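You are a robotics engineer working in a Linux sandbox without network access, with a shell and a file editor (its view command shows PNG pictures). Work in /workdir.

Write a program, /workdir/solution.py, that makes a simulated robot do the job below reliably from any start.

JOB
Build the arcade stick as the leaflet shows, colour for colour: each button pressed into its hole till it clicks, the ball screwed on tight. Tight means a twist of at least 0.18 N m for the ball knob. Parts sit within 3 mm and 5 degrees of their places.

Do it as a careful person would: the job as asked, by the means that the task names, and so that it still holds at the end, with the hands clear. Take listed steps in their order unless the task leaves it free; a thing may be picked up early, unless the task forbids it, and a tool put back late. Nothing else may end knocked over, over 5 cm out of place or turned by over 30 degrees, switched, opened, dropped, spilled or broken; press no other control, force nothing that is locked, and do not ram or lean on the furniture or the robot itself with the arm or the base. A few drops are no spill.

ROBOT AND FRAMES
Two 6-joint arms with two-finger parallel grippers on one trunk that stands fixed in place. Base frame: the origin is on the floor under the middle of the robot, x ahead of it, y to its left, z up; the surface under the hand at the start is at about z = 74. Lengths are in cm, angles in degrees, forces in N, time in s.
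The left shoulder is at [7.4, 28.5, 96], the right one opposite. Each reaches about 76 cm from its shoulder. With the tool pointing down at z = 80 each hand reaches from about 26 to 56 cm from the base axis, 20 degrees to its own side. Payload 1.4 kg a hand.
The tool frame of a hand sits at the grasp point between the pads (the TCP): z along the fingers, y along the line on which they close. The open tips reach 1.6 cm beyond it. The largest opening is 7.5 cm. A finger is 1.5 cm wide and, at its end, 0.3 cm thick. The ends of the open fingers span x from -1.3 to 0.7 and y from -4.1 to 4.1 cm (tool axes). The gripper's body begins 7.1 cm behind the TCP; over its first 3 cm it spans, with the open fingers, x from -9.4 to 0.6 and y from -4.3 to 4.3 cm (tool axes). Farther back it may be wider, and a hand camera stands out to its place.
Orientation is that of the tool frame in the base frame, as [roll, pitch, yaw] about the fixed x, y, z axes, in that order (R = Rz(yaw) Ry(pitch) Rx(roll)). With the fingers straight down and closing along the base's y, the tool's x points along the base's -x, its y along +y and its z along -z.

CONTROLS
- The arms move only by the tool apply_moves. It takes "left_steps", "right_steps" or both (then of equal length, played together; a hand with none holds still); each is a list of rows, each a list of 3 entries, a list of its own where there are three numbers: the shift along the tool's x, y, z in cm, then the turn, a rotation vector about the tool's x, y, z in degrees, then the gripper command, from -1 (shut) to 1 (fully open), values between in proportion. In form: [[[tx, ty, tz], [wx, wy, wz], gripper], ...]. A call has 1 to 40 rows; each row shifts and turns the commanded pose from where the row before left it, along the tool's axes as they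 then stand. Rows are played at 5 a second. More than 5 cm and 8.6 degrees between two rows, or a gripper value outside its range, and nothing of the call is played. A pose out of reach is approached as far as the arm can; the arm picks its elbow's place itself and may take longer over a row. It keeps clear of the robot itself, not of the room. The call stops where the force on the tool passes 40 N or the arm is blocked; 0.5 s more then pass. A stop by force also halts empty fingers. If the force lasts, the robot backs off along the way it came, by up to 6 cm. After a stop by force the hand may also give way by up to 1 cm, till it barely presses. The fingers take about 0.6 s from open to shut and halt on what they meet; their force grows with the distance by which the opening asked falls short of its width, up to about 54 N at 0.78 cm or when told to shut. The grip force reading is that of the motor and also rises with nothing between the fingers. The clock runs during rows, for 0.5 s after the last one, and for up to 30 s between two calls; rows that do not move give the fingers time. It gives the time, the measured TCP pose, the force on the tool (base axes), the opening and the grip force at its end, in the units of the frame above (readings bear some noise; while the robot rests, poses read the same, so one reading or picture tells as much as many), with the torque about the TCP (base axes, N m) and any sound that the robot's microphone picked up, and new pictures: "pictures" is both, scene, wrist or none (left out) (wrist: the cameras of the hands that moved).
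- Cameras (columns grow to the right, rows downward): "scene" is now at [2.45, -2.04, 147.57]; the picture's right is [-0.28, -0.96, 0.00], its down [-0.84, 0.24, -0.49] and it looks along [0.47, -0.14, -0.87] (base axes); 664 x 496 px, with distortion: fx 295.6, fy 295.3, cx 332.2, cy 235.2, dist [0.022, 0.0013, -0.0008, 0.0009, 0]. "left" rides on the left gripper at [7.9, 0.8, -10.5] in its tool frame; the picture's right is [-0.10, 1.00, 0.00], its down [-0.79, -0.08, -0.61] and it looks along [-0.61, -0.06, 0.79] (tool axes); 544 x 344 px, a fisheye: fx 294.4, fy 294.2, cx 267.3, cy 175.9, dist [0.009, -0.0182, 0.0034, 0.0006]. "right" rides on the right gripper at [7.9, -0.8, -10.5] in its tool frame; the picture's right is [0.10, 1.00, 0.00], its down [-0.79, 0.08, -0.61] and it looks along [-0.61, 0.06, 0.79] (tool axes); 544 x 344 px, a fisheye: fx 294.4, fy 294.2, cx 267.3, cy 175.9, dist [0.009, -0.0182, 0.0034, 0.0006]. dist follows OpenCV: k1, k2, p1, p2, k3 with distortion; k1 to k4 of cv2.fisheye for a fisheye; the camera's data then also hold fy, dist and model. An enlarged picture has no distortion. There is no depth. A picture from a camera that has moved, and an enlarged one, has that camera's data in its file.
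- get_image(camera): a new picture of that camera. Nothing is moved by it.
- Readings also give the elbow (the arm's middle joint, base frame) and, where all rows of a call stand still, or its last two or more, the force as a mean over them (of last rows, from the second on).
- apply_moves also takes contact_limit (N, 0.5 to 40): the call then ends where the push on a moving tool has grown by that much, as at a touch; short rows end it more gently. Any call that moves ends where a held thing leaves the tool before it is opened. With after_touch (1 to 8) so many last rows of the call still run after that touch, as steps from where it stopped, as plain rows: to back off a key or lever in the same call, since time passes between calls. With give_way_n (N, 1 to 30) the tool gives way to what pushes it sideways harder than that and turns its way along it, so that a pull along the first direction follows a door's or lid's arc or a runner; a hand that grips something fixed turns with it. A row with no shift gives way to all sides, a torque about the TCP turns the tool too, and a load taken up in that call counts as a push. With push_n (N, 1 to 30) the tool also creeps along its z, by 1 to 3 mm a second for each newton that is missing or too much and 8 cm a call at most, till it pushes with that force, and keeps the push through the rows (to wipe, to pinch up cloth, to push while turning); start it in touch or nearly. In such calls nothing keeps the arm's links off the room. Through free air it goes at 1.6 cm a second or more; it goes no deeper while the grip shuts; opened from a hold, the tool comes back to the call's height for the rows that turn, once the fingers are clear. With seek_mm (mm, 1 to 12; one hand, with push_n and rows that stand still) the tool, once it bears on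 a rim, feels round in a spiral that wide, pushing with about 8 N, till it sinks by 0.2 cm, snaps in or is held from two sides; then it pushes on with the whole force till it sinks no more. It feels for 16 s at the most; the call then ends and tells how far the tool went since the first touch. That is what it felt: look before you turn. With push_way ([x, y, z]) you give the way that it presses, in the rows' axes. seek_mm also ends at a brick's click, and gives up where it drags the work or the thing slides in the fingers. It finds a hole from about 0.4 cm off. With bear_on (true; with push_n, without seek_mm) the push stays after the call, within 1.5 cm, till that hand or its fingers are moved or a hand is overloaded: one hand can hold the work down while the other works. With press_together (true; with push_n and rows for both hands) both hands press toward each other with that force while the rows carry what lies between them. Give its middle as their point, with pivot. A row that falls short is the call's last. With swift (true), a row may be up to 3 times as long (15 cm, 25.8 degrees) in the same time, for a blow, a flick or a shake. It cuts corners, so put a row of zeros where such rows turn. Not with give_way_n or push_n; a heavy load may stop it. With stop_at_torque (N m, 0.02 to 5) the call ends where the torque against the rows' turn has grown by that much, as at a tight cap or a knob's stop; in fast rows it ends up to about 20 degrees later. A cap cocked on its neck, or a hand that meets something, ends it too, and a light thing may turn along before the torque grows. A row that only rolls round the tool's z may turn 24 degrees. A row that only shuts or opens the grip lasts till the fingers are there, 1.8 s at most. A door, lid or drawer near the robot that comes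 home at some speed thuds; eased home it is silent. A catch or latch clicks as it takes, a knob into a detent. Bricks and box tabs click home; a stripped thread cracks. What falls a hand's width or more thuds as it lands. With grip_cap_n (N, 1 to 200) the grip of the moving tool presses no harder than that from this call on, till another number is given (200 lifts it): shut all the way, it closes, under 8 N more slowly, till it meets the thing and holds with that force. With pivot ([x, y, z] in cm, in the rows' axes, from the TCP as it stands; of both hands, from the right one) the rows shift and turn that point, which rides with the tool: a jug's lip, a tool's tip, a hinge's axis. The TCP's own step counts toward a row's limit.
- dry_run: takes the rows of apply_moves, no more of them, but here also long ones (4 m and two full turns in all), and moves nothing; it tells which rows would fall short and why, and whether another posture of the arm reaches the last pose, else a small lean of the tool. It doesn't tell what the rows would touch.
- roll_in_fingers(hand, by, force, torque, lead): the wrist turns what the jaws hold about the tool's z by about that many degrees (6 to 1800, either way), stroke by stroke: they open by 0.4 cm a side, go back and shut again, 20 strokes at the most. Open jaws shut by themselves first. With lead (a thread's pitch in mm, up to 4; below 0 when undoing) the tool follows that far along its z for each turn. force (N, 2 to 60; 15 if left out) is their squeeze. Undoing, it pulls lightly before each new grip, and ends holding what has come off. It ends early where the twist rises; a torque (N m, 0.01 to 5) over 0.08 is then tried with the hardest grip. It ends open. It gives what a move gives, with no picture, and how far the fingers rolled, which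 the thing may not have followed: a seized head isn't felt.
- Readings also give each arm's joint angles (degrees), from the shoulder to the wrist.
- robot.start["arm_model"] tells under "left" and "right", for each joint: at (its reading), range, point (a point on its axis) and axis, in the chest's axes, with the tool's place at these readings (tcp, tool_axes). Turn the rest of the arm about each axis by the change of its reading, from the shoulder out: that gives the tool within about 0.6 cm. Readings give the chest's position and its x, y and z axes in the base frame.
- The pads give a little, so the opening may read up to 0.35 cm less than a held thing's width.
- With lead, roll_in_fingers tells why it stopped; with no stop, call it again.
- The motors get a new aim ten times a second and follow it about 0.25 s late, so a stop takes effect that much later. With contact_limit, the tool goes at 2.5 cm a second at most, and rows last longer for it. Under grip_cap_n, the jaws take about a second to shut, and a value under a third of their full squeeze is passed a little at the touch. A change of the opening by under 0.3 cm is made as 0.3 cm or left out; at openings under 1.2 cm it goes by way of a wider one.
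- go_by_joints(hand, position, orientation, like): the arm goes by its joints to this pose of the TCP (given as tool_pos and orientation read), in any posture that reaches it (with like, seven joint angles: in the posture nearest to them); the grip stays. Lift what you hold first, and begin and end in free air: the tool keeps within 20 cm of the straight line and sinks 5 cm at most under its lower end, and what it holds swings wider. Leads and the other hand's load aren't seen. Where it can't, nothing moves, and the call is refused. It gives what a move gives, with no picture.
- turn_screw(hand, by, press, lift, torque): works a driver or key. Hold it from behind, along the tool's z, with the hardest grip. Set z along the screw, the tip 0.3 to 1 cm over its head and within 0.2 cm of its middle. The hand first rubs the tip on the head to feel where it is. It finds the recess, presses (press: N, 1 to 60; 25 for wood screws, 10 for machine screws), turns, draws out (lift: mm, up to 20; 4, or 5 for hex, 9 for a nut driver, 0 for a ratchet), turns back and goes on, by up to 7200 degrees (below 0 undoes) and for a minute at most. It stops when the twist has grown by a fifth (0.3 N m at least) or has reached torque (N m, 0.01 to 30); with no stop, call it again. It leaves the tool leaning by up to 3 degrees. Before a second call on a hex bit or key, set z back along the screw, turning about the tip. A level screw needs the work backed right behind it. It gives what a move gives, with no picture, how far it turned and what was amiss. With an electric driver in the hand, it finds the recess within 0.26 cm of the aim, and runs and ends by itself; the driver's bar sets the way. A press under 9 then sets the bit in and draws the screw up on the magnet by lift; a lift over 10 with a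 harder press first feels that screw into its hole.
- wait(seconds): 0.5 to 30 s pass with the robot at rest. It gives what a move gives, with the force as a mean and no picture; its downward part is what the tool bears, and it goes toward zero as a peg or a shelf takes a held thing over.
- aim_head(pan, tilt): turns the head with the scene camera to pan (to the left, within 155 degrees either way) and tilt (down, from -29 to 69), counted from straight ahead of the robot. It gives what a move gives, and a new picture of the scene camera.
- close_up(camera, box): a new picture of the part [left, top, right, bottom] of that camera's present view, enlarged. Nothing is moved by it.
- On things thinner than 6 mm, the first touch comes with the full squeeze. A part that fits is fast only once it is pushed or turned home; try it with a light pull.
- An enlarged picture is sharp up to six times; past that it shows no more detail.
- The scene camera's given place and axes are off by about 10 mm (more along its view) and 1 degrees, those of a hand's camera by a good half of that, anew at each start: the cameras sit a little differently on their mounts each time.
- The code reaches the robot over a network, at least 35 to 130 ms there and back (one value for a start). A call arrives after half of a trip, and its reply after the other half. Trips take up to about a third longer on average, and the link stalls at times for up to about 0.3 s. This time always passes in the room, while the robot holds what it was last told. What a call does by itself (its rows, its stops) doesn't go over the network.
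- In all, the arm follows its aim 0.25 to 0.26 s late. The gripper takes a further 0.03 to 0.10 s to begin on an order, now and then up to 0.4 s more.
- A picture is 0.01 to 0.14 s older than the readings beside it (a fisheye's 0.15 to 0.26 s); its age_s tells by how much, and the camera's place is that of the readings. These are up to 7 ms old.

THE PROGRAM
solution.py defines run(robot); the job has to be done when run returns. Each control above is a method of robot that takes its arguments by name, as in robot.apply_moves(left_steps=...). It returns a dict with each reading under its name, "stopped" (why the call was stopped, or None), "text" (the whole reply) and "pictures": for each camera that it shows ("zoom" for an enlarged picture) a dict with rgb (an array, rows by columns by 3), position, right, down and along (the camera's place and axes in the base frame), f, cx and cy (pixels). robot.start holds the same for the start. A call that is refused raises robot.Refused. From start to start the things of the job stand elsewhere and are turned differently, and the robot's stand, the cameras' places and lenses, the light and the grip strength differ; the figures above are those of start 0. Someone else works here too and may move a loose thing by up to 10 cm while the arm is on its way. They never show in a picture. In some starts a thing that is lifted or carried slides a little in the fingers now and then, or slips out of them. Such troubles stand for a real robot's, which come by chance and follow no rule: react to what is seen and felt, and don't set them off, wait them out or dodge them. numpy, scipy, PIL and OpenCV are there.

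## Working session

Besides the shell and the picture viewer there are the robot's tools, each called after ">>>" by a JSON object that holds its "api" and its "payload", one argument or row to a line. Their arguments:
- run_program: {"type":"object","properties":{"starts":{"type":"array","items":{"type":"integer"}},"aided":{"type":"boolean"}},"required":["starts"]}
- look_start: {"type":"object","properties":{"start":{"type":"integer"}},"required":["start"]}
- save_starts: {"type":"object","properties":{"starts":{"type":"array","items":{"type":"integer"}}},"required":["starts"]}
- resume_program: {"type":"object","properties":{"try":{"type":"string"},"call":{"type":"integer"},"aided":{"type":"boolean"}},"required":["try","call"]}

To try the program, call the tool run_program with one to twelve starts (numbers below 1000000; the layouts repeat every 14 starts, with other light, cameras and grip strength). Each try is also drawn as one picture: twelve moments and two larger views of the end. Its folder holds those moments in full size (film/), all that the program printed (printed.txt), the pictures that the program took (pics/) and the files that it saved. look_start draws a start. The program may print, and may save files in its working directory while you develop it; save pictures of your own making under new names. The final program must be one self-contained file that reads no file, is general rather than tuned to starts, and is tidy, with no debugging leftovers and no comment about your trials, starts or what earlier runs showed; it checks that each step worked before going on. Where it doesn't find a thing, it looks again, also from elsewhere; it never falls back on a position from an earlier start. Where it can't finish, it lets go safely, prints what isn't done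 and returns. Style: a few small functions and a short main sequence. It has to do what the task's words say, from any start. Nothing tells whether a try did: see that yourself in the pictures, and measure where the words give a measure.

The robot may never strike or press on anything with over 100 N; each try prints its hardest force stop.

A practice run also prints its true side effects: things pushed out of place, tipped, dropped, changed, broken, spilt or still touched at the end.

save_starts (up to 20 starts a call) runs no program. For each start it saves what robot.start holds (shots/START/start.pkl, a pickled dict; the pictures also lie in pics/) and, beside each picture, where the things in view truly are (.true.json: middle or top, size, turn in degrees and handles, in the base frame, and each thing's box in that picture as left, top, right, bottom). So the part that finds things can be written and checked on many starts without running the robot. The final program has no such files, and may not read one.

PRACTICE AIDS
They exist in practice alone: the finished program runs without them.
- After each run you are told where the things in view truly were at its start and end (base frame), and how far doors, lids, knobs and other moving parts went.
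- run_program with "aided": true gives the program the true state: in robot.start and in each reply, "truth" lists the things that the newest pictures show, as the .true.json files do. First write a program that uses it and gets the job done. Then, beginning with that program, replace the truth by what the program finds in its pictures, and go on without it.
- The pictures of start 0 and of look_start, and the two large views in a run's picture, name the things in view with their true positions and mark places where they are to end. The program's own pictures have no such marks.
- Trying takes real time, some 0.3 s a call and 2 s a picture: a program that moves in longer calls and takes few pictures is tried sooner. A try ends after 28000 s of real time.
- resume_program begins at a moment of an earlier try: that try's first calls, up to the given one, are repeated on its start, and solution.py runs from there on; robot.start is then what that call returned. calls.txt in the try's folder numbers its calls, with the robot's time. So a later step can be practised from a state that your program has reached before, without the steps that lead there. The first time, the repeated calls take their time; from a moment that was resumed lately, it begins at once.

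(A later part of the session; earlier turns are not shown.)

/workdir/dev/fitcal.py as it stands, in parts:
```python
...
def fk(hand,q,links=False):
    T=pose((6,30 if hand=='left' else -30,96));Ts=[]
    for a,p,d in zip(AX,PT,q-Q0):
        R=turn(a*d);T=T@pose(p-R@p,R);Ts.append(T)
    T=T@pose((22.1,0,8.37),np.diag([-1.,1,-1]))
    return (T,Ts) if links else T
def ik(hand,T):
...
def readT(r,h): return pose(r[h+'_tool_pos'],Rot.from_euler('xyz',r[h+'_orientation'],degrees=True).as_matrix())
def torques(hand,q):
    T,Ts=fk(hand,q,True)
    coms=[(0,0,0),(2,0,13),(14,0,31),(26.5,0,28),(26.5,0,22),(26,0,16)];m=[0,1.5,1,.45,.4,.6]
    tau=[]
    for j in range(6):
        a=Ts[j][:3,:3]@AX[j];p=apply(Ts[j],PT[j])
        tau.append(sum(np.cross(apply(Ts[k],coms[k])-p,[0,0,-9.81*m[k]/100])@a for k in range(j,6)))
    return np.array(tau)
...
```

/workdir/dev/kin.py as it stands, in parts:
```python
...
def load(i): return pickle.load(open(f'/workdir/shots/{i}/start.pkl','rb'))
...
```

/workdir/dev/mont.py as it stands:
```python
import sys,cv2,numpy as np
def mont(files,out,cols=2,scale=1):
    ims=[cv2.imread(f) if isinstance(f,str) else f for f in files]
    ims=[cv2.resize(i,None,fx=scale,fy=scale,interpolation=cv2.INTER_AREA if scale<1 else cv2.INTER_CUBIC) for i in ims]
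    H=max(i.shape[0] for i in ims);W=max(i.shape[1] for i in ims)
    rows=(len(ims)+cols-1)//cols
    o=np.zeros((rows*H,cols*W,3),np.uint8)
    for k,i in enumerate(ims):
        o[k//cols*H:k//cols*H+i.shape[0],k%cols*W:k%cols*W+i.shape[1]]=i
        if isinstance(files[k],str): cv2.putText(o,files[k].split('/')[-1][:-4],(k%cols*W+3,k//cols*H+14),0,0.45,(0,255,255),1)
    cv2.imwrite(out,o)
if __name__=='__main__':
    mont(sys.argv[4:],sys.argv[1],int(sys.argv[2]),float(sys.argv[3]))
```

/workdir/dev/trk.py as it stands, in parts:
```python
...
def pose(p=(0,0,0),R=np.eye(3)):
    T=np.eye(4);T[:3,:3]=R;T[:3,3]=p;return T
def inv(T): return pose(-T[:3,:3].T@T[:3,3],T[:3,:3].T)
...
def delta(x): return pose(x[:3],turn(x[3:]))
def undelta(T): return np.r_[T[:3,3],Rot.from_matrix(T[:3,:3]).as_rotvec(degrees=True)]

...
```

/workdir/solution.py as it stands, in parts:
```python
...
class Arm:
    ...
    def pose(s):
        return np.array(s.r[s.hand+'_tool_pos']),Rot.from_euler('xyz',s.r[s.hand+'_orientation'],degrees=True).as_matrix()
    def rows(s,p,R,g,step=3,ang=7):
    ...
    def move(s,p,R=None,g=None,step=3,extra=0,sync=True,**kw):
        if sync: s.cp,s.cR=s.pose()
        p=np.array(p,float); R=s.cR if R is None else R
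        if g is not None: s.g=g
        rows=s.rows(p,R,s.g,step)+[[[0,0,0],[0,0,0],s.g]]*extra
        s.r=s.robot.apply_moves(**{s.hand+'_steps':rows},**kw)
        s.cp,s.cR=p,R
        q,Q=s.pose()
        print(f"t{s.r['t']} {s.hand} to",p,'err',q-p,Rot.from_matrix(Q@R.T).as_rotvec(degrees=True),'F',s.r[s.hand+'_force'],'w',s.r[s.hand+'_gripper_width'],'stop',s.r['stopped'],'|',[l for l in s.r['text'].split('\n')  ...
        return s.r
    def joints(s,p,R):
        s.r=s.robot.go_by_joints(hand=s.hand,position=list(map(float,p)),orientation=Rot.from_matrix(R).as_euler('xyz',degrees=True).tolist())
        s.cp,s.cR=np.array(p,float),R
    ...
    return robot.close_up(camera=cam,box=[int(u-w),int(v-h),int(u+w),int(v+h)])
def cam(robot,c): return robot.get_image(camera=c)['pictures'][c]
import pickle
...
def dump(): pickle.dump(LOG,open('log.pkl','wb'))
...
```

```bash
cd /workdir/dev; cat > fitcal2.py <<'EOF'
from fitcal import *
D=pickle.load(open('cal.pkl','rb'))
for st,L in D.items():
    for h in ('right','left'):
        E=[e for e in L if e['tag']=='view' and e['hand']==h and e['n']>300 and e['res']<.15]
        for e in E:
            e['T']=readT(e['r'],h);e['q']=ik(h,e['T']);e['tau']=torques(h,e['q'])
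        E=[e for e in E if e['tau'][3]>.35]
        M=inv(E[0]['T'])@E[0]['camread']
        for name,sd in (('off+mount',[5]*6+[.4]*3+[.6]*3+[1e-3]*4+[1e-3]*6),('+base',[5]*6+[.4]*3+[.6]*3+[1e-3]*4+[2]*6),('+flex',[5]*6+[.4]*3+[.6]*3+[1]*4+[1e-3]*6),('+bigmount',[5]*6+[3]*3+[6]*3+[1e-3]*4+[1e-3]*6)):
            sd=np.array(sd)
            def res(y):
                x=y*sd;o=[]
                for e in E:
                    dq=x[:6].copy();dq[1:5]+=x[12:16]*(e['tau'][1:5]-[10,5.4,.7,0])
                    Tc=pose((6,0,96))@delta(x[16:22])@pose((-6,0,-96))@fk(h,e['q']+dq)@M@delta(x[6:12])
                    o.append(np.r_[e['cam'][:3,3]-Tc[:3,3],undelta(e['cam']@inv(Tc))[3:]]/[.1,.1,.1,.2,.2,.2])
                return np.r_[np.ravel(o),y]
            r=least_squares(res,np.zeros(22));x=r.x*sd
            print(st,h,name,'rms',np.sqrt((r.fun[:6*len(E)].reshape(-1,6)**2).mean(0))*[.1,.1,.1,.2,.2,.2],'off',x[:6],'mnt',x[6:12],x[12:16] if 'flex' in name else x[16:] if 'base' in name else '')
EOF
python3 fitcal2.py
```

```text
4 right off+mount rms [0.25 0.22 0.5  0.23 0.17 0.14] off [ 1.57 -4.92  6.07 -7.63 -1.25 -1.4 ] mnt [ 0.38 -0.63 -0.29 -0.19 -0.27 -0.46] 
4 right +base rms [0.05 0.07 0.04 0.06 0.05 0.12] off [ 1.23  0.84  0.11 -6.79 -0.4  -2.23] mnt [ 0.09 -0.29  0.34 -0.06  0.15  0.02] [-2.47  0.03  0.33 -0.26 -1.02 -1.09]
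4 right +flex rms [0.21 0.23 0.18 0.34 0.34 0.15] off [ 1.53 -5.31  5.32 -6.06 -1.32 -1.33] mnt [ 0.45 -1.18 -0.02 -0.64 -0.16 -0.4 ] [ 0.51 -0.75  1.68  1.53]
4 right +bigmount rms [0.25 0.22 0.5  0.23 0.17 0.14] off [ 1.56 -4.93  6.04 -7.58 -1.25 -0.59] mnt [ 0.2  -0.66 -0.29 -0.19  0.22 -1.1 ] 
4 left off+mount rms [0.08 0.19 0.16 0.14 0.15 0.22] off [-1.48 -0.89  1.37 -2.45  2.56  1.31] mnt [-0.21  0.07 -0.81 -0.43  0.24  0.33] 
4 left +base rms [0.05 0.06 0.03 0.05 0.04 0.16] off [-1.08  1.37 -0.7  -2.63  1.58  1.38] mnt [-0.19  0.15 -0.43 -0.08  0.05  0.18] [-1.04  0.17  0.27  0.48 -0.89  0.37]
4 left +flex rms [0.07 0.18 0.08 0.13 0.16 0.19] off [-1.54 -1.43  1.6  -2.29  2.75  1.23] mnt [-0.19 -0.02 -0.66 -0.59  0.15  0.24] [ 0.17 -0.22  0.31  1.06]
4 left +bigmount rms [0.08 0.19 0.16 0.14 0.14 0.22] off [-1.46 -0.83  1.33 -2.46  2.53  0.57] mnt [-0.05  0.09 -0.84 -0.45 -0.2   0.93] 
5 right off+mount rms [0.08 0.1  0.15 0.14 0.1  0.11] off [ 0.67 -1.3   1.84 -2.34 -0.13 -6.47] mnt [-0.3   0.06  0.16  0.58 -0.21 -0.1 ] 
5 right +base rms [0.05 0.07 0.02 0.04 0.05 0.11] off [ 0.12  0.34  0.98 -2.6   0.45 -6.92] mnt [-0.45  0.08  0.25  0.62  0.09  0.22] [-0.64  0.44  0.18 -0.21 -0.83 -0.32]
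5 right +flex rms [0.08 0.1  0.07 0.15 0.1  0.1 ] off [ 0.66 -1.5   1.65 -1.93 -0.17 -6.45] mnt [-0.28 -0.11  0.25  0.47 -0.16 -0.08] [ 0.14 -0.23  0.55  0.43]
5 right +bigmount rms [0.08 0.1  0.15 0.14 0.1  0.11] off [ 0.67 -1.31  1.86 -2.36 -0.13 -3.  ] mnt [-1.05  0.07  0.17  0.59  1.91 -2.85] 
5 left off+mount rms [0.07 0.06 0.1  0.08 0.07 0.16] off [-0.41  0.59 -0.26  1.36  2.53 -1.41] mnt [ 0.26  0.02  0.49  0.25 -0.67 -0.69] 
5 left +base rms [0.05 0.06 0.03 0.06 0.07 0.12] off [-0.56 -0.01  0.37  1.55  1.81 -2.16] mnt [ 0.2   0.02  0.38  0.28 -0.34 -0.42] [ 0.46  0.32 -0.54  0.47 -0.53 -0.32]
5 left +flex rms [0.07 0.06 0.1  0.08 0.07 0.16] off [-0.41  0.62 -0.3   1.38  2.51 -1.4 ] mnt [ 0.26 -0.    0.49  0.26 -0.65 -0.69] [-0.01 -0.18  0.19 -0.04]
5 left +bigmount rms [0.07 0.06 0.1  0.07 0.07 0.17] off [-0.42  0.58 -0.25  1.36  2.56 -0.61] mnt [ 0.09  0.01  0.5   0.26 -0.2  -1.35] 
11 right off+mount rms [0.07 0.08 0.06 0.09 0.06 0.11] off [ 0.96 -0.16  0.38 -0.38 -2.15 -2.64] mnt [ 0.19  0.01  0.55  0.22 -0.45 -0.52] 
11 right +base rms [0.06 0.07 0.03 0.04 0.07 0.13] off [ 0.51  0.41  0.64 -0.77 -1.87 -2.9 ] mnt [ 0.1  -0.1   0.54  0.26 -0.27 -0.33] [-0.2   0.39  0.21 -0.04 -0.58 -0.02]
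11 right +flex rms [0.07 0.08 0.04 0.08 0.07 0.11] off [ 0.96 -0.22  0.24 -0.13 -2.14 -2.63] mnt [ 0.2  -0.08  0.59  0.15 -0.46 -0.53] [ 0.05 -0.01  0.41  0.29]
11 right +bigmount rms [0.07 0.08 0.06 0.09 0.06 0.11] off [ 0.96 -0.17  0.38 -0.37 -2.14 -1.17] mnt [-0.11 -0.01  0.54  0.22  0.44 -1.68] 
11 left off+mount rms [0.05 0.09 0.11 0.06 0.08 0.14] off [ 0.12 -0.15  0.51  0.01 -0.22  0.03] mnt [-0.03 -0.15 -0.44  0.29  0.18  0.15] 
11 left +base rms [0.06 0.06 0.03 0.05 0.06 0.08] off [ 0.15 -0.1  -0.28  0.3  -0.92 -0.26] mnt [-0.03  0.01 -0.34  0.22  0.2   0.16] [-0.21  0.15 -0.47  0.9   0.01  0.13]
11 left +flex rms [0.05 0.09 0.08 0.06 0.08 0.14] off [ 0.12 -0.33  0.51  0.11 -0.18  0.01] mnt [-0.03 -0.18 -0.41  0.22  0.17  0.14] [ 0.09 -0.22  0.22  0.29]
11 left +bigmount rms [0.05 0.09 0.11 0.05 0.07 0.14] off [ 0.12 -0.14  0.49  0.02 -0.22  0.01] mnt [-0.02 -0.15 -0.45  0.3   0.18  0.17] 
```

```bash
cd /workdir/dev; cat > fric.py <<'EOF'
from fitcal import *
D=pickle.load(open('cal.pkl','rb'))
W,H=1300,170
img=np.full((H*6,W,3),255,np.uint8)
for k,(st,L) in enumerate(D.items()):
    S=[e for e in L if e['tag'].startswith('step')]
    qc=np.array([ik('right',pose(e['cp'],e['cR'])) for e in S]);qm=np.array([ik('right',readT(e['r'],'right')) for e in S])
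    V=[e for e in L if e['tag']=='view' and e['hand']=='right']
    vc=np.array([ik('right',pose(e['cp'],e['cR'])) for e in V]);vm=np.array([ik('right',readT(e['r'],'right')) for e in V])
    s=np.sign(np.diff(vc,axis=0));e=(vm-vc)[1:]
    print(st,'lag after long moves: mean',(-e*s).mean(0),'sd',(-e*s).std(0),'bias',np.array([(e[s[:,j]>0,j].mean()+e[s[:,j]<0,j].mean())/2 for j in range(6)]))
    for j in range(6):
        for q,col in ((qc,(0,0,255)),(qm,(255,0,0))):
            y=H*j+H/2-(q[:,j]-qc[:,j].mean())*(50 if j in(0,4,5) else 14)
            cv2.polylines(img,[np.c_[k*433+np.arange(len(y))*7,y].astype(np.int32)],False,col,1,cv2.LINE_AA)
cv2.imwrite('/tmp/a.png',img)
EOF
python3 fric.py
```

```text
4 lag after long moves: mean [0.14 0.57 0.03 0.09 0.41 0.28] sd [0.14 0.53 0.79 0.53 0.21 0.18] bias [ 0.01  0.09  0.09 -0.12  0.04 -0.05]
5 lag after long moves: mean [0.15 0.71 0.34 0.25 0.3  0.33] sd [0.11 0.46 0.71 0.45 0.19 0.18] bias [ 0.01 -0.26  0.52 -0.27  0.06 -0.03]
11 lag after long moves: mean [0.16 0.7  0.29 0.2  0.45 0.36] sd [0.09 0.44 0.59 0.46 0.2  0.18] bias [-0.05 -0.19  0.49 -0.3   0.15 -0.06]
```

View /tmp/a.png

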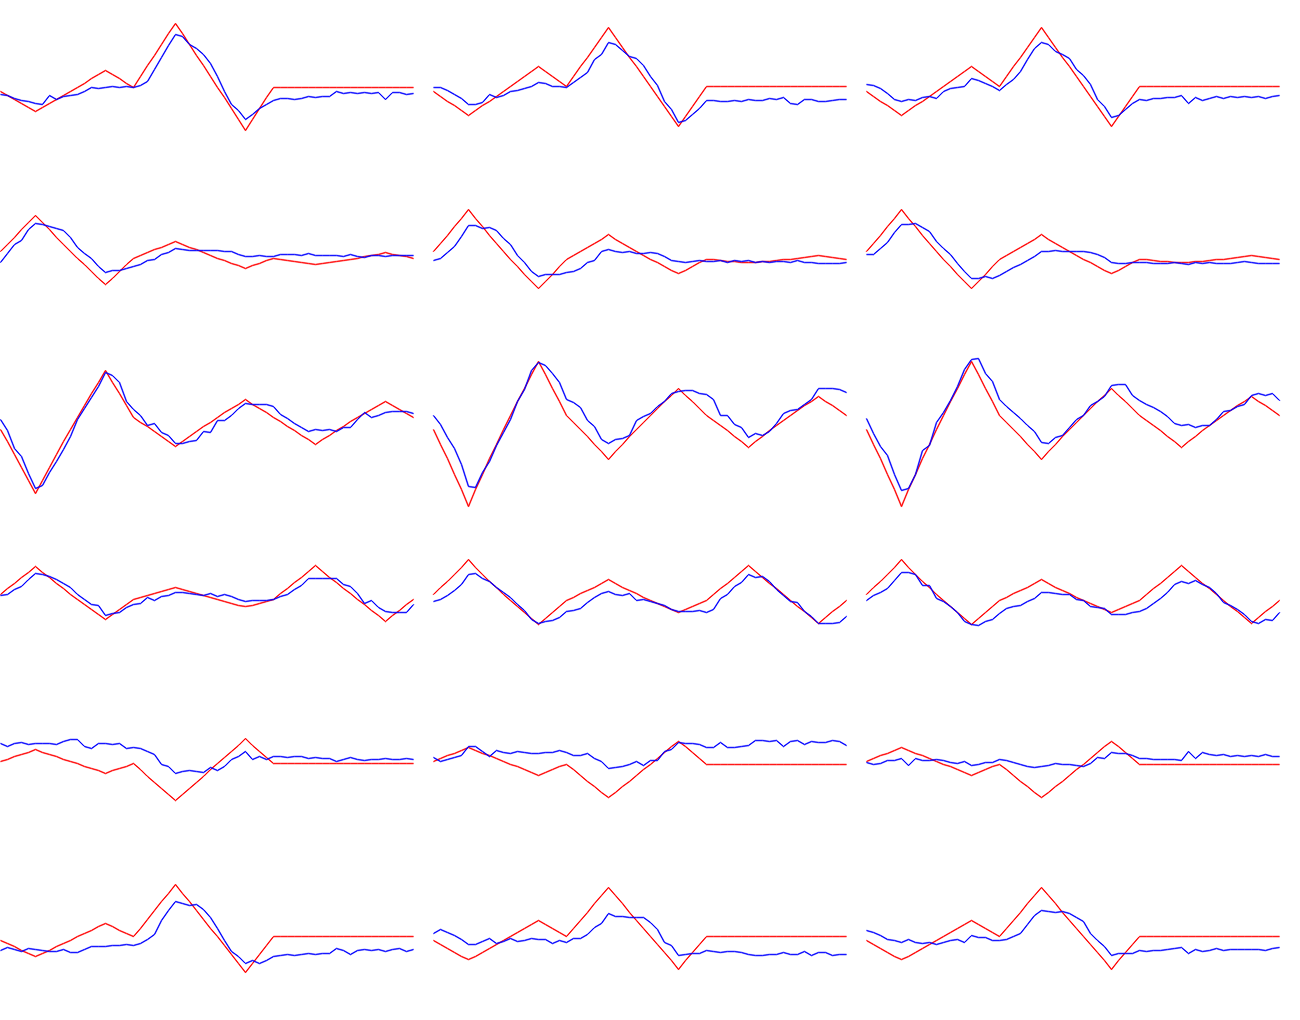

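```bash
cd /workdir/dev; cat > m1_geom.py <<'EOF'
"""Builds the arcade stick that the leaflet shows.

All places are in the case's frame: the origin is the middle of its top panel,
x points to its back, y to its left, z up. Lengths are in cm, angles in degrees.
"""
import itertools

import cv2
import numpy as np
from scipy.optimize import least_squares
from scipy.spatial.transform import Rotation

UP = np.array([0.0, 0.0, 1.0])


class Trouble(Exception):
    """A step did not work out."""


# ---------------------------------------------------------------- geometry

def pose(p=(0, 0, 0), R=np.eye(3)):
    T = np.eye(4)
    T[:3, :3], T[:3, 3] = R, p
    return T


def inv(T):
    return pose(-T[:3, :3].T @ T[:3, 3], T[:3, :3].T)


def apply(T, points):
    return np.asarray(points, float) @ T[:3, :3].T + T[:3, 3]


def turn(vector):
    return Rotation.from_rotvec(vector, degrees=True).as_matrix()


def to_pose(x):
    """The pose for a shift and a rotation vector."""
    return pose(x[:3], turn(x[3:]))


def to_vector(T):
    return np.r_[T[:3, 3], Rotation.from_matrix(T[:3, :3]).as_rotvec(degrees=True)]


def shifted(T, shift):
    return pose(shift) @ T


def unit(v):
    v = np.asarray(v, float)
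    return v / (np.linalg.norm(v, axis=-1, keepdims=True) + 1e-12)


def level(heading):
    """The level unit vector with this heading."""
    return np.array([np.cos(np.radians(heading)), np.sin(np.radians(heading)), 0.0])


def heading_of(v):
    return np.degrees(np.arctan2(v[1], v[0]))


def angle(a, b):
    return np.degrees(np.arccos(np.clip(unit(a) @ unit(b), -1, 1)))


def tool_pose(point, heading, lean, depth=0.0):
    """Fingers closing level and leaning toward the heading, the point `depth` beyond the TCP."""
    R = turn(UP * heading) @ turn([0, -lean, 0]) @ np.diag([-1.0, 1.0, -1.0])
    return pose(point - depth * R[:, 2], R)


def soft(r):
    """Residuals reshaped so that far-off ones count for little."""
    return np.sign(r) * np.sqrt(np.log1p(r * r))


EOF
cat > m2_view.py <<'EOF'
# ---------------------------------------------------------------- pictures

def camera_pose(picture):
    axes = np.array([picture[k] for k in ("right", "down", "along")]).T
    return pose(picture["position"], Rotation.from_matrix(axes).as_matrix())


class View:
    """An enlarged picture. `T` is the camera's place in the case's frame."""

    def __init__(self, picture):
        self.rgb = picture["rgb"].astype(np.float32)
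        self.f, self.centre = picture["f"], np.array([picture["cx"], picture["cy"]])
        self.size = np.array(self.rgb.shape[1::-1])
        self.T = camera_pose(picture)

    def flatten(self, local):
        return local[..., :2] / np.maximum(local[..., 2:], 0.5) * self.f + self.centre

    def pixel(self, points, T=None):
        return self.flatten(apply(inv(self.T if T is None else T), points))

    def rays(self, uv):
        uv = np.asarray(uv, float)
        return np.concatenate([(uv - self.centre) / self.f, np.ones(uv.shape[:-1] + (1,))], -1)

    def on_plane(self, uv, z):
        d = self.rays(uv) @ self.T[:3, :3].T
        return self.T[:3, 3] + d * (z - self.T[2, 3]) / np.minimum(d[..., 2:], -1e-6)

    def inside(self, uv, margin=2):
        return ((uv > margin) & (uv < self.size - 1 - margin)).all(-1)


def sample(image, uv):
    """The image's values at these pixels."""
    flat = uv.reshape(-1, 2).astype(np.float32)
    grid = np.resize(flat, (len(flat) // 1000 + 1, 1000, 2))
    values = cv2.remap(image, grid, None, cv2.INTER_LINEAR, borderMode=cv2.BORDER_REPLICATE)
    return values.reshape((-1,) + image.shape[2:])[:len(flat)].reshape(uv.shape[:-1] + image.shape[2:])


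def blur(image, sigma):
    return cv2.GaussianBlur(image, (0, 0), sigma)


def enlarge(robot, camera, lens, local, half_angle):
    """A close-up about a point given in the camera's axes."""
    height, width = lens["rgb"].shape[:2]
    spread = np.arctan2(np.hypot(*local[:2]), local[2])
    radius = spread if lens["model"] == "fisheye" else np.tan(spread)
    middle = unit(local[:2]) * radius * lens["f"] + [lens["cx"], lens["cy"]]
    half = np.radians(half_angle) * lens["f"] * np.array([1, 1 if lens["model"] == "fisheye" else 0.75])
    half = np.minimum(half, [width / 2, height / 2])
    middle = np.clip(middle, half, [width, height] - half)
    box = [int(v) for v in np.r_[middle - half, middle + half]]
    return View(robot.close_up(camera=camera, box=box)["pictures"]["zoom"])


# ---------------------------------------------------------------- the case

HOLES = np.array([(1.6, 0.8, 0), (2.8, -2.85, 0), (2.8, -6.5, 0), (2.0, -10.15, 0),
                  (-2.3, 1.4, 0), (-1.1, -2.25, 0), (-1.1, -5.9, 0), (-1.9, -9.55, 0)])
STICK = np.array([0.0, 7.8, 0.0])
CASE_HALF = np.array([9.0, 13.5])
STRIPES = ((-5.42, (255, 150, 90)), (-5.96, (255, 235, 90)), (-6.5, (100, 215, 205)))
HOLE_RING, STICK_RING = 1.75, 3.17
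TABLE_Z, BOARD_Z = -5.9, -5.0


def panel_colours(points):
    """What the bare top panel looks like at these points, and which of them lie on it."""
    x, y = points[..., 0], points[..., 1]
    colours = np.empty(x.shape + (3,), np.float32)
    colours[:] = (85, 90, 120)
    for middle, colour in STRIPES:
        colours[abs(x - middle) < 0.18] = colour
    colours[abs(y) > 12.3] = (130, 95, 75)
    hole = np.min([np.hypot(x - a, y - b) for a, b, _ in HOLES], 0)
    stick = np.hypot(x - STICK[0], y - STICK[1])
    colours[hole < 1.5], colours[stick < 1.1] = 10, 60
    colours[(abs(hole - HOLE_RING) < 0.06) | (abs(stick - STICK_RING) < 0.06)] = 235
    return colours, (abs(x) < CASE_HALF[0]) & (abs(y) < CASE_HALF[1])


def panel_marks():
    """Points on the white rings (kind 0) and the yellow stripe (kind 1), with their normals."""
    marks = []
    for middle, radius, count in [(h, HOLE_RING, 48) for h in HOLES] + [(STICK, STICK_RING, 80)]:
        for a in np.arange(count) * 360 / count:
            marks.append((middle + radius * level(a), level(a), 0))
    marks += [((STRIPES[1][0], y, 0), level(0), 1) for y in np.arange(-12, 12, 0.2)]
    return tuple(np.array(column) for column in zip(*marks))


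MARKS = panel_marks()


def swing_to_panel(view, span):
    """Turns the view's camera, by up to `span`, to where the panel's colours match best."""
    grid = np.stack(np.meshgrid(np.arange(0, view.size[0], 2.0), np.arange(0, view.size[1], 2.0)), -1)
    colours, mask = panel_colours(view.on_plane(grid, 0))
    sigma = view.f * np.radians(0.6)
    cover = blur(mask.astype(np.float32), sigma / 2)
    colours = blur(colours * mask[..., None], sigma / 2) / np.maximum(cover, 1e-3)[..., None]
    chosen = np.random.default_rng(0).permutation(np.flatnonzero(cover > 0.8))[:1000]
    if len(chosen) < 50:
        return
    rays, colours = view.rays(grid).reshape(-1, 3)[chosen], colours.reshape(-1, 3)[chosen]
    steps = np.arange(-span, span + 0.1, 0.75)
    turns = turn(list(itertools.product(steps, steps, (-5, -2.5, 0, 2.5, 5) if span > 6 else (0,))))
    uv = view.flatten(rays @ turns.transpose(0, 2, 1))
    seen = view.inside(uv).astype(np.float32)[..., None]
    count = seen.sum(1, keepdims=True) + 1
    a, b = ((c - (c * seen).sum(1, keepdims=True) / count) * seen
            for c in (sample(blur(view.rgb, sigma), uv), colours))
    match = (a * b).sum((1, 2)) / np.sqrt((a * a).sum((1, 2)) * (b * b).sum((1, 2)) + 1)
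    view.T = view.T @ pose(R=turns[np.argmax(match * np.sqrt(count.ravel()))].T)


def find_marks(view, maps, T, reach):
    """Looks across each mark, `reach` pixels either way, for its bright line."""
    points, normals, kinds = MARKS
    each = np.arange(len(points))
    uv = view.pixel(points, T)
    across = unit((view.pixel(points + 0.02 * np.cross(normals, UP), T) - uv)[:, ::-1] * [1, -1])
    scale = abs(((view.pixel(points + 0.02 * normals, T) - uv) * across).sum(1)) / 0.02
    side = (np.maximum(scale * np.where(kinds, 0.27, 0.13), 2.0)[:, None] * across)[:, None]
    steps = np.linspace(-1, 1, 29)
    line = uv[:, None] + reach * steps[:, None] * across[:, None]
    middle, left, right = (sample(maps, line + s)[each, :, kinds] for s in (0, -side, side))
    ridge = middle - np.maximum(left, right)
    best = (ridge * (1 - 0.4 * steps ** 2)).argmax(1)
    found = line[each, best]
    profile = sample(maps, found[:, None] + 1.15 * steps[:, None] * side)[each, :, kinds]
    floor = 0.65 * profile[:, [0, -1]].max(1) + 0.35 * profile.max(1)
    weight = np.maximum(profile - floor[:, None], 0) + 1e-6
    found = found + 1.15 * (weight @ steps / weight.sum(1))[:, None] * side[:, 0]
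    good = (ridge[each, best] > 12) & (best % 28 > 0) & view.inside(uv, 4) & (apply(inv(T), points)[:, 2] > 1.5)
    return points[good], found[good], across[good]


def fit_panel(view, doubt=(1.0, 3.0), reaches=(14, 9, 5, 3, 2.5)):
    """Moves the view's camera till the panel's marks fit; tells how many of them do."""
    red, green, blue = np.moveaxis(view.rgb, 2, 0)
    maps = blur(np.dstack([view.rgb.min(2), np.minimum(red, green) - blue]), 0.8)
    x = np.zeros(6)
    for reach in reaches:
        points, found, across = find_marks(view, maps, view.T @ to_pose(x), reach)
        if len(points) < 20:
            return 0

        def misses(x):
            return ((view.pixel(points, view.T @ to_pose(x)) - found) * across).sum(1)

        x = least_squares(lambda x: np.r_[soft(misses(x) / (0.08 * reach + 0.1)), x / np.repeat(doubt, 3)],
                          x, max_nfev=12).x
    fitting = int((abs(misses(x)) < 0.7).sum())
    view.T = view.T @ to_pose(x)
    return fitting


EOF
cat > m3_arm.py <<'EOF'
# ---------------------------------------------------------------- arms

JOINT_AXES = np.array([(0, 0, 1), (0, 1, 0), (0, 1, 0), (0, 1, 0), (1, 0, 0), (0, 0, -1.0)])
JOINT_POINTS = np.array([(0, 0, 0), (2, 0, 0), (2, 0, 26.4), (26.5, 0, 32.4), (26.5, 0, 25), (26.5, 0, 25.0)])
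JOINT_ZERO = np.array([0, 0, 90, 90, 0, 0.0])
JOINT_LOW = np.array([-120, -60, 24, -84, -80, -114.0])
JOINT_HIGH = np.array([120, 112, 168, 84, 80, 114.0])
FLANGE = pose((22.1, 0, 8.37), np.diag([-1.0, 1.0, -1.0]))
UPPER_ARM, FOREARM, ELBOW_BEND = 26.4, np.hypot(24.5, 6), np.arctan2(6, 24.5)
DEAD_BAND = np.array([0.16, 0.6, 0.5, 0.35, 0.3, 0.25])
MODEL_DOUBT = np.r_[1, 1, 1, 5, 3, 4, [2.5] * 3, [0.7] * 3, [0.4] * 3, [0.5] * 3]
OPEN = 7.5


def forward(q):
    """The tool's pose, from the shoulder, for these joint angles."""
    T = np.eye(4)
    for R, point in zip(turn(JOINT_AXES * (q - JOINT_ZERO)[:, None]), JOINT_POINTS):
        T = T @ pose(point - R @ point, R)
    return T @ FLANGE


def backward(T):
    """The joint angles for this pose of the tool; the arm is stretched if it lies too far."""
    x, _, z, p = T[:3].T
    wrist = p - 4.4 * x - 16.63 * z
    yaw = np.arctan2(wrist[1], wrist[0])
    out, normal = np.array([np.cos(yaw), np.sin(yaw), 0]), np.array([-np.sin(yaw), np.cos(yaw), 0])
    down = unit(z - (z @ normal) * normal)
    r, h = (wrist - 7.4 * down) @ out - 2, wrist[2] - 7.4 * down[2]
    bend = np.arccos(np.clip((r * r + h * h - UPPER_ARM ** 2 - FOREARM ** 2) / (2 * UPPER_ARM * FOREARM), -1, 1))
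    shoulder = np.pi / 2 - np.arctan2(h, r) - np.arctan2(FOREARM * np.sin(bend), UPPER_ARM + FOREARM * np.cos(bend))
    elbow = bend + ELBOW_BEND
    pitch = np.pi - shoulder - elbow - np.arctan2(down @ out, -down[2])
    unrolled = normal[[1, 2, 0]] * down[[2, 0, 1]] - normal[[2, 0, 1]] * down[[1, 2, 0]]
    roll = np.arctan2(unrolled @ -T[:3, 1], unrolled @ x)
    return np.degrees([yaw, shoulder, elbow, pitch, np.arcsin(np.clip(z @ normal, -1, 1)), roll])


class Arm:
    """One arm, with a model of how its true pose differs from its readings."""

    def __init__(self, robot, side):
        self.robot, self.side = robot, side
        self.shoulder = pose((6, 30 if side == "left" else -30, 96))
        self.lens = robot.start["pictures"][side]
        self.read(robot.start)
        self.sent = self.q.copy()
        self.way, self.sag = np.zeros(6), np.zeros(6)
        self.grip = 1.0
        self.stated_mount = inv(self.shoulder @ self.reading) @ camera_pose(self.lens)
        self.mount = self.stated_mount
        self.base, self.errors, self.sightings = np.eye(4), np.zeros(18), []

    def read(self, reply):
        self.reply = reply
        R = Rotation.from_euler("xyz", reply[self.side + "_orientation"], degrees=True).as_matrix()
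        self.reading = inv(self.shoulder) @ pose(reply[self.side + "_tool_pos"], R)
        self.q = backward(self.reading)
        self.width = reply[self.side + "_gripper_width"]

    def camera_at(self, q, errors):
        """Errors: joint offsets, the shoulder's place, the camera's place on the hand."""
        return self.base @ to_pose(errors[6:12]) @ forward(q + errors[:6]) @ self.stated_mount @ to_pose(errors[12:])

    @property
    def camera(self):
        return self.camera_at(self.q, self.errors)

    @property
    def tool(self):
        return self.camera @ inv(self.mount)

    def solver(self):
        """A function that gives the joint readings which put the fingers at a pose."""
        before = inv(self.base @ to_pose(self.errors[6:12]))
        after = self.mount @ inv(self.stated_mount @ to_pose(self.errors[12:]))
        return lambda T: backward(before @ T @ after) - self.errors[:6]

    def learn(self, view):
        """Takes in where a view truly was and refits the model."""
        self.sightings.append((self.q, view.T))

        def misses(x):
            gaps = [to_vector(inv(T) @ self.camera_at(q, x * MODEL_DOUBT)) for q, T in self.sightings]
            return np.r_[np.ravel(np.array(gaps) / np.repeat([0.08, 0.15], 3)), x]

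        self.errors = least_squares(misses, self.errors / MODEL_DOUBT, max_nfev=15).x * MODEL_DOUBT

    def look(self, point, half_angle):
        view = enlarge(self.robot, self.side, self.lens, apply(inv(self.camera), point), half_angle)
        view.T = self.camera
        return view

    def play(self, path, **options):
        """Sends the joints through these angles, one row each."""
        for first in range(0, len(path), 40):
            poses = [forward(q) for q in [self.sent, *path[first:first + 40]]]
            steps = [to_vector(inv(a) @ b) for a, b in zip(poses, poses[1:])]
            rows = [[s[:3].tolist(), s[3:].tolist(), self.grip] for s in steps]
            self.read(self.robot.apply_moves(**{self.side + "_steps": rows}, **options))
            self.sent = path[first:first + 40][-1]
            if self.reply["stopped"] or "out of reach" in self.reply["text"]:
                self.sent = self.q.copy()
                return False
        return True

    def follow(self, path, pace=3.0, **options):
        """Moves through these joint angles, leading each joint by its dead band."""
        before, dense = self.q, [self.q]
        for q in path:
            step = to_vector(inv(forward(dense[-1])) @ forward(q))
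            count = max(np.linalg.norm(step[:3]) / pace, np.linalg.norm(step[3:]) / 6, abs(q - dense[-1]).max() / 8)
            dense += list(np.linspace(dense[-1], q, int(count) + 2)[1:])
        lead, sent = self.sent - self.q, []
        for a, b in zip(dense, dense[1:]):
            way = np.where(abs(b - a) > 0.02, np.sign(b - a), self.way)
            lead = np.where(way != self.way, self.sag + way * DEAD_BAND, lead)
            self.way = way
            sent.append(b + lead)
        done = self.play(sent, **options)
        moved = (self.q - before) * self.way > 0.15
        if done:
            self.sag = np.where(moved, np.clip(self.sent - self.q - self.way * DEAD_BAND, -1, 1), self.sag)
        return done

    def move(self, *poses, **options):
        """Moves the fingers through these poses in straight lines."""
        solve, start, path = self.solver(), self.tool, []
        for T in poses:
            shift, spin = T[:3, 3] - start[:3, 3], to_vector(inv(start) @ T)[3:]
            count = int(max(np.linalg.norm(shift) / 2.5, np.linalg.norm(spin) / 5.5)) + 1
            path += [solve(shifted(start, shift * k) @ pose(R=turn(spin * k))) for k in np.arange(1, count + 1) / count]
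            start = T
        return self.follow(path, **options)

    def set_grip(self, width, **options):
        self.grip = float(np.clip(2 * width / OPEN - 1, -1, 1))
        self.play([self.sent], **options)


EOF
cat > dbg.py <<'EOF'
import pickle
np.set_printoptions(precision=2,suppress=True,linewidth=200)
LOG=[]
_f=None
def say(*a):
    global _f
    if _f is None: _f=open('dbg.txt','w')
    print(*a,file=_f,flush=True)
def keep(tag,view=None,**kw):
    if view is not None:
        kw.update(rgb=view.rgb.astype(np.uint8),f=view.f,centre=view.centre,T=view.T.copy())
    LOG.append(tag)
    pickle.dump(dict(tag=tag,**kw),open(f'k{len(LOG):03d}_{tag}.pkl','wb'))
def notes(r): return [l for l in r['text'].split('\n') if not l.startswith(('left_','right_','left joints','right joints','chest','head','t:'))]
def truth(r,name,C): return [(np.array(t['centre'])-C,t.get('tilt'),t.get('yaw')) for t in r.get('truth',[]) if name in t['name']]
EOF
cat > exp1.py <<'EOF'
def setup(robot,sides=('right','left')):
    C=np.array([t for t in robot.start['truth'] if 'case' in t['name']][0]['centre'],float);C[2]=79.9
    arms={s:Arm(robot,s) for s in ('left','right')}
    for a in arms.values():
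        a.base=pose(-C)@a.shoulder
        a.park=backward(inv(a.shoulder)@tool_pose(np.array([25,44*(1 if a.side=='left' else -1),100.]),0,0))
        a.follow([a.park])
    for s in sides:
        a=arms[s];sg=1 if s=='left' else -1
        aim=heading_of(-a.base[:3,3])
        for dh,ln,dist,dy in ((0,25,30,0),(-35,25,26,0),(35,25,26,0),(0,45,17,0),(-30,45,20,3),(30,45,20,-3),(0,15,30,0)):
            T=tool_pose(np.zeros(3),aim+dh,ln)
            cam=T@a.mount
            el=90-ln-37.7+18
            d=level(aim+dh)*np.cos(np.radians(el))-UP*np.sin(np.radians(el))
            for extra in range(30):
                T2=shifted(T,np.array([-1,dy,0])-(dist+extra)*d-cam[:3,3]);q=a.solver()(T2)
                if (q>JOINT_LOW+3).all() and (q<JOINT_HIGH).all(): break
            a.follow([q])
            v=a.look(np.zeros(3),32);T0=v.T
            swing_to_panel(v,12 if not a.sightings else 4.5);n=fit_panel(v)
            say(s,T2[:3,3],n,to_vector(inv(T0)@v.T))
            if n>300:a.learn(v)
        say(a.errors)
        if s!=sides[-1]: a.follow([a.park])
    return C,arms
def servo(a,T,n=4):
    for i in range(n):
        a.move(T);e=a.tool[:3,3]-T[:3,3]
        say('   servo',e,a.sag,notes(a.reply))
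        if np.linalg.norm(e[:2])<.04 and abs(e[2])<.1:break
EOF
cat m1_geom.py m2_view.py m3_arm.py dbg.py exp1.py > ../solution.py; cat >> ../solution.py <<'EOF'
def run(robot):
    C,arms=setup(robot,('left','right'))
    a=arms['right']
    a.move(tool_pose(np.array([-28,-14,12.]),0,10))
    for w in (7.5,4,1.5,0):
        a.set_grip(w);a.play([a.sent]*2)
        v=a.look(apply(a.tool,[0,0,1]),22);keep('fing',v,w=a.width,mount=a.mount)
    a.set_grip(7.5)
    P=np.array([37.5,-27.8,76.3])-C
    for hd,ln,back in ((0,15,5),(0,45,3),(40,40,3)):
        T=tool_pose(P,hd,ln,back);a.move(shifted(T,UP*5));servo(a,T)
        keep('button',a.look(P,12),P=P)
    P=np.array([56,-31,76.6])-C
    a.move(shifted(a.tool,UP*8))
    for hd,ln,back in ((0,25,5),(0,50,4)):
        T=tool_pose(P,hd,ln,back);a.move(shifted(T,UP*5));servo(a,T)
        keep('ball',a.look(P,12),P=P)
    a.move(shifted(a.tool,UP*10));a.follow([a.park])
    a=arms['left']
    for name,P,views in (('washer',[51.2,17,75.8],((-10,20,5),(-10,45,4))),('sleeve',[39.9,18.6,74.7],((-20,15,5),(-60,30,5))),('shaft',[58,.8,82],((-30,45,4),(-10,50,4)))):
        P=np.array(P)-C
        for hd,ln,back in views:
            T=tool_pose(P,hd,ln,back);a.move(shifted(a.tool,UP*4),shifted(T,UP*5));servo(a,T)
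            keep(name,a.look(P,12),P=P)
        if name=='shaft':
            v=a.look(P,32);T0=v.T;say(fit_panel(v),to_vector(inv(T0)@v.T));keep('wide',v)
EOF
cd /workdir; python3 -c "
import sys;sys.path.insert(0,'.');import solution as s,numpy as np
q=np.array([20,30,80,40,-15,33.]);print(s.backward(s.forward(q)))"
```

```text
[ 20.  30.  80.  40. -15.  33.]
```

>>> {"api": "run_program", "payload": {
  "starts": [4],
  "aided": true
}}

```text
start 4: the program ran to its end; ended at 137 s after 114 calls; force stops 0; side effects: none; picture: runs/006_start4/film.png
truly, at the start (base frame, cm): arcade stick case middle [58.0, -7.0, 79.2], turned -90.0 degrees; shaft sleeve middle [39.9, 18.6, 74.7], turned 90.0 degrees; dust washer middle [51.2, 17.0, 75.8], turned -90.0 degrees; arcade button middle [32.2, -18.6, 75.4], turned 30.0 degrees; arcade button middle [45.4, 18.0, 76.3], turned -14.0 degrees; arcade button middle [32.4, -5.4, 75.4], turned -102.0 degrees; arcade button middle [35.1, -11.7, 75.4], turned 171.0 degrees; arcade button middle [37.5, -27.8, 75.4], turned -28.0 degrees; arcade button middle [36.5, 4.0, 75.4], turned 122.0 degrees; arcade button middle [35.9, 16.1, 75.4], turned 140.0 degrees; arcade button middle [44.8, -29.7, 76.3], turned 55.0 degrees; ball knob middle [56.0, -31.0, 76.6], turned -121.0 degrees; arcade stick work board middle [57.2, -7.0, 74.8], turned -90.0 degrees; teal t-shirt middle [60.2, 37.0, 75.1], its own corners (two of the hem, then the upper outer ends) [[44.5, 32.4, 74.9], [44.5, 41.6, 75.0], [54.7, 47.0, 75.0], [54.7, 26.9, 75.0]], the middle of its top edge [41.9, 37.0, 74.2], 28% lying open
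truly, at the end (base frame, cm): arcade stick case middle [58.0, -7.0, 79.2], turned -90.0 degrees; shaft sleeve middle [39.9, 18.6, 74.7], turned 90.0 degrees; dust washer middle [51.2, 17.0, 75.8], turned -90.0 degrees; arcade button middle [32.2, -18.6, 75.4], turned 30.0 degrees; arcade button middle [45.4, 18.0, 76.3], turned -14.0 degrees; arcade button middle [32.4, -5.4, 75.4], turned -102.0 degrees; arcade button middle [35.1, -11.7, 75.4], turned 171.0 degrees; arcade button middle [37.5, -27.8, 75.4], turned -28.0 degrees; arcade button middle [36.5, 4.0, 75.4], turned 122.0 degrees; arcade button middle [35.9, 16.1, 75.4], turned 140.0 degrees; arcade button middle [44.8, -29.7, 76.3], turned 55.0 degrees; ball knob middle [56.0, -31.0, 76.6], turned -121.0 degrees; arcade stick work board middle [57.2, -7.0, 74.8], turned -90.0 degrees; arcade stick leaflet middle [85.5, -7.0, 87.3], turned -90.0 degrees; teal t-shirt middle [60.2, 37.0, 75.1], its own corners (two of the hem, then the upper outer ends) [[44.5, 32.4, 74.9], [44.5, 41.6, 75.0], [54.7, 47.0, 75.0], [54.7, 26.9, 75.0]], the middle of its top edge [41.9, 37.0, 74.2], 28% lying open
```

```bash
cd /workdir/runs/006_start4; cat dbg.txt; ls *.pkl
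```

```text
left [-9.25  4.8  15.21] 533 [-0.98  0.07 -0.55 -2.37  0.34  3.47]
left [-10.89  25.23  32.98] 495 [ 0.24  0.27  0.02 -0.07  0.38  0.05]
left [-28.09  -0.66  32.98] 461 [ 0.04  0.05  0.08  0.25 -0.11 -0.22]
left [-3.44  0.67  5.49] 496 [ 0.15 -0.14  0.16  0.32  0.05  0.03]
left [-3.91  7.27  6.77] 491 [ 0.06 -0.1   0.15 -0.15  0.33  0.12]
left [-6.15 -3.38  6.77] 540 [ 0.14 -0.11  0.23 -0.31 -0.4  -0.12]
left [-20.43  12.76  40.47] 514 [-0.17  0.    0.02 -0.15  0.02  0.13]
[-0.02  0.68  0.03 -3.32  1.19  2.03 -1.84 -0.62  1.17  0.84 -0.5  -0.01  0.17 -0.35 -0.35  0.08  0.15  0.08]
right [-10.04  -3.13  15.17] 551 [ 1.05 -0.55 -0.07 -6.51  0.64 -3.1 ]
right [-7.43  2.08 12.33] 566 [ 0.18  1.39  0.06 -3.47  0.96  2.57]
right [-5.15 -5.33 12.33] 544 [ 0.33 -1.77  0.17 -2.44  0.04  0.45]
right [-3.51 -0.24  5.44] 550 [-0.99 -0.46 -1.05  1.25  0.85 -1.19]
right [-5.99  4.34  6.72] 521 [-0.39 -0.56 -0.35  1.78  0.08 -1.17]
right [-4.65 -6.65  6.72] 563 [-0.17  0.02  0.25 -0.15 -0.09  0.67]
right [-22.59  -8.68  40.44] 556 [-0.17  0.03  0.2   0.25 -0.41 -0.57]
[-1.23 -2.24  4.01 -7.25 -2.33 -4.11 -2.3   2.72 -2.02  1.01 -2.11 -0.6  -0.21  0.5  -0.35  0.27  2.19  1.7 ]
   servo [-0.22  0.11 -0.16] [-0.05  1.   -0.43  0.03  0.08 -0.19] []
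   servo [ 0.41 -0.12  0.21] [ 0.1   1.    0.23  0.03  0.19 -0.19] []
   servo [-0.06  0.05  0.02] [ 0.1   1.    0.01  0.03 -0.07  0.06] []
   servo [-0.03  0.01  0.03] [ 0.1   0.99  0.12 -0.22  0.12 -0.18] []
   servo [-0.28  0.   -0.19] [ 0.2   0.96  0.11 -0.91  0.39  0.03] []
   servo [0.42 0.   0.32] [ 0.14  0.96  0.11  0.28 -0.09  0.03] []
   servo [-0.05  0.01 -0.01] [ 0.03  0.96  0.11 -0.04  0.16 -0.17] []
   servo [-0.33 -0.02 -0.2 ] [ 0.03  0.96 -0.4   0.12  0.18 -0.03] []
   servo [-0.27  0.09 -0.04] [-0.14  1.   -0.5  -0.25  0.04 -0.42] []
   servo [ 0.31 -0.15  0.11] [ 0.06  1.   -0.14  0.06  0.04 -0.53] []
   servo [-0.11 -0.04  0.05] [ 0.06  1.   -0.59  0.06  0.04  0.11] []
   servo [0.17 0.02 0.2 ] [ 0.2   1.   -0.15 -0.14  0.04 -0.29] []
   servo [-0.06 -0.04 -0.07] [ 0.14  1.   -0.05 -0.19 -0.09 -0.25] []
   servo [-0.04  0.19 -0.06] [-0.1   1.   -0.06 -0.26 -0.09 -0.02] []
   servo [ 0.25 -0.05  0.06] [ 0.01  1.    0.38 -0.13 -0.09 -0.33] []
   servo [-0.39  0.1  -0.14] [-0.09  1.   -0.39 -0.23 -0.09 -0.17] []
   servo [-0.15  0.09  0.3 ] [ 0.09  1.   -0.3  -0.48 -0.23 -0.05] []
   servo [ 0.19 -0.13 -0.01] [ 0.23  1.    0.14 -0.48 -0.23 -0.05] []
   servo [-0.04 -0.01 -0.18] [ 0.12  1.    0.13 -0.48  0.17 -0.05] []
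   servo [-0.1   0.   -0.09] [ 0.23  0.75 -0.1  -0.48 -0.17  0.06] []
   servo [-0.39  0.13  0.32] [ 0.    0.28  0.52 -0.95 -0.27 -0.12] []
   servo [ 0.08 -0.08  0.05] [ 0.    0.3   0.52 -0.82 -0.27 -0.12] []
   servo [-0.33  0.14 -0.25] [ 0.    0.3   0.04 -0.93  0.44  0.07] []
   servo [ 0.28 -0.2   0.1 ] [ 0.06  0.3   0.38 -0.6   0.44 -0.14] []
   servo [ 0.   -0.09  0.16] [ 0.06  0.26  0.01 -0.61  0.35  0.12] []
   servo [ 0.19 -0.    0.12] [-0.05  0.23  0.41 -0.86  0.39  0.39] []
   servo [-0.13  0.01 -0.05] [ 0.04  0.23 -0.12 -0.25  0.26  0.29] []
   servo [0.13 0.01 0.06] [-0.14  0.23  0.1  -0.29  0.63  0.29] []
   servo [-0.34 -0.07 -0.25] [ 0.02  0.08  0.19 -0.69  0.41  0.18] []
   servo [ 0.12  0.05 -0.13] [ 0.02  0.08  0.32 -0.45  0.3   0.14] []
   servo [-0.15 -0.08  0.11] [ 0.13  0.25 -0.16 -0.45  0.48  0.14] []
   servo [0.39 0.01 0.23] [ 0.08  0.27  0.44 -0.43  0.19  0.03] []
   servo [-0.11  0.04  0.01] [-0.05  0.4  -0.01 -0.73  0.23  0.12] []
   servo [ 0.23 -0.    0.02] [-0.05  0.11  0.53 -0.73  0.23  0.12] []
   servo [-0.22 -0.02 -0.11] [-0.05  0.24 -0.06 -0.51  0.23  0.12] []
   servo [0.14 0.11 0.05] [-0.05  0.24  0.   -0.35  0.09  0.02] []
   servo [-0.1   0.03 -0.1 ] [ 0.05  0.68 -0.61 -0.11  0.11  0.13] []
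   servo [ 0.02  0.09 -0.01] [-0.11  0.68 -0.61 -0.11  0.41 -0.04] []
   servo [-0.01  0.01 -0.02] [-0.04  0.68 -0.61 -0.11  0.13  0.11] []
   servo [ 0.22 -0.06  0.5 ] [-0.04  0.16  0.7  -0.94  0.24  0.23] []
   servo [-0.06 -0.05 -0.13] [-0.04  0.11  0.51 -0.71  0.63 -0.03] []
   servo [0.03 0.02 0.15] [-0.04  0.11  1.   -1.   -0.04  0.21] []
   servo [-0.04  0.04 -0.13] [-0.07  0.11  0.52 -0.42  0.13 -0.03] []
319 [-0.19 -0.13  0.09  0.12  0.06 -0.22]
k001_fing.pkl
k002_fing.pkl
k003_fing.pkl
k004_fing.pkl
k005_button.pkl
k006_button.pkl
k007_button.pkl
k008_ball.pkl
k009_ball.pkl
k010_washer.pkl
k011_washer.pkl
k012_sleeve.pkl
k013_sleeve.pkl
k014_shaft.pkl
k015_shaft.pkl
k016_wide.pkl
```

```bash
cd /workdir/dev; cat > kv.py <<'EOF'
import sys,pickle,glob,cv2,numpy as np
from mont import mont
def loadk(f): return pickle.load(open(f,'rb'))
if __name__=='__main__':
    ims=[]
    for f in sys.argv[4:]:
        d=loadk(f)
        if 'rgb' not in d: continue
        im=np.ascontiguousarray(d['rgb'][::-1,::-1,::-1] if d['rgb'].shape[0]==544 else d['rgb'][:,:,::-1])
        cv2.putText(im,f.split('/')[-1][:-4],(3,20),0,0.7,(0,255,255),2);ims.append(im)
    mont(ims,sys.argv[1],int(sys.argv[2]),float(sys.argv[3]))
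EOF
python3 kv.py /tmp/a.png 4 0.7 ../runs/006_start4/k0*.pkl
```

```text
(no output)
```

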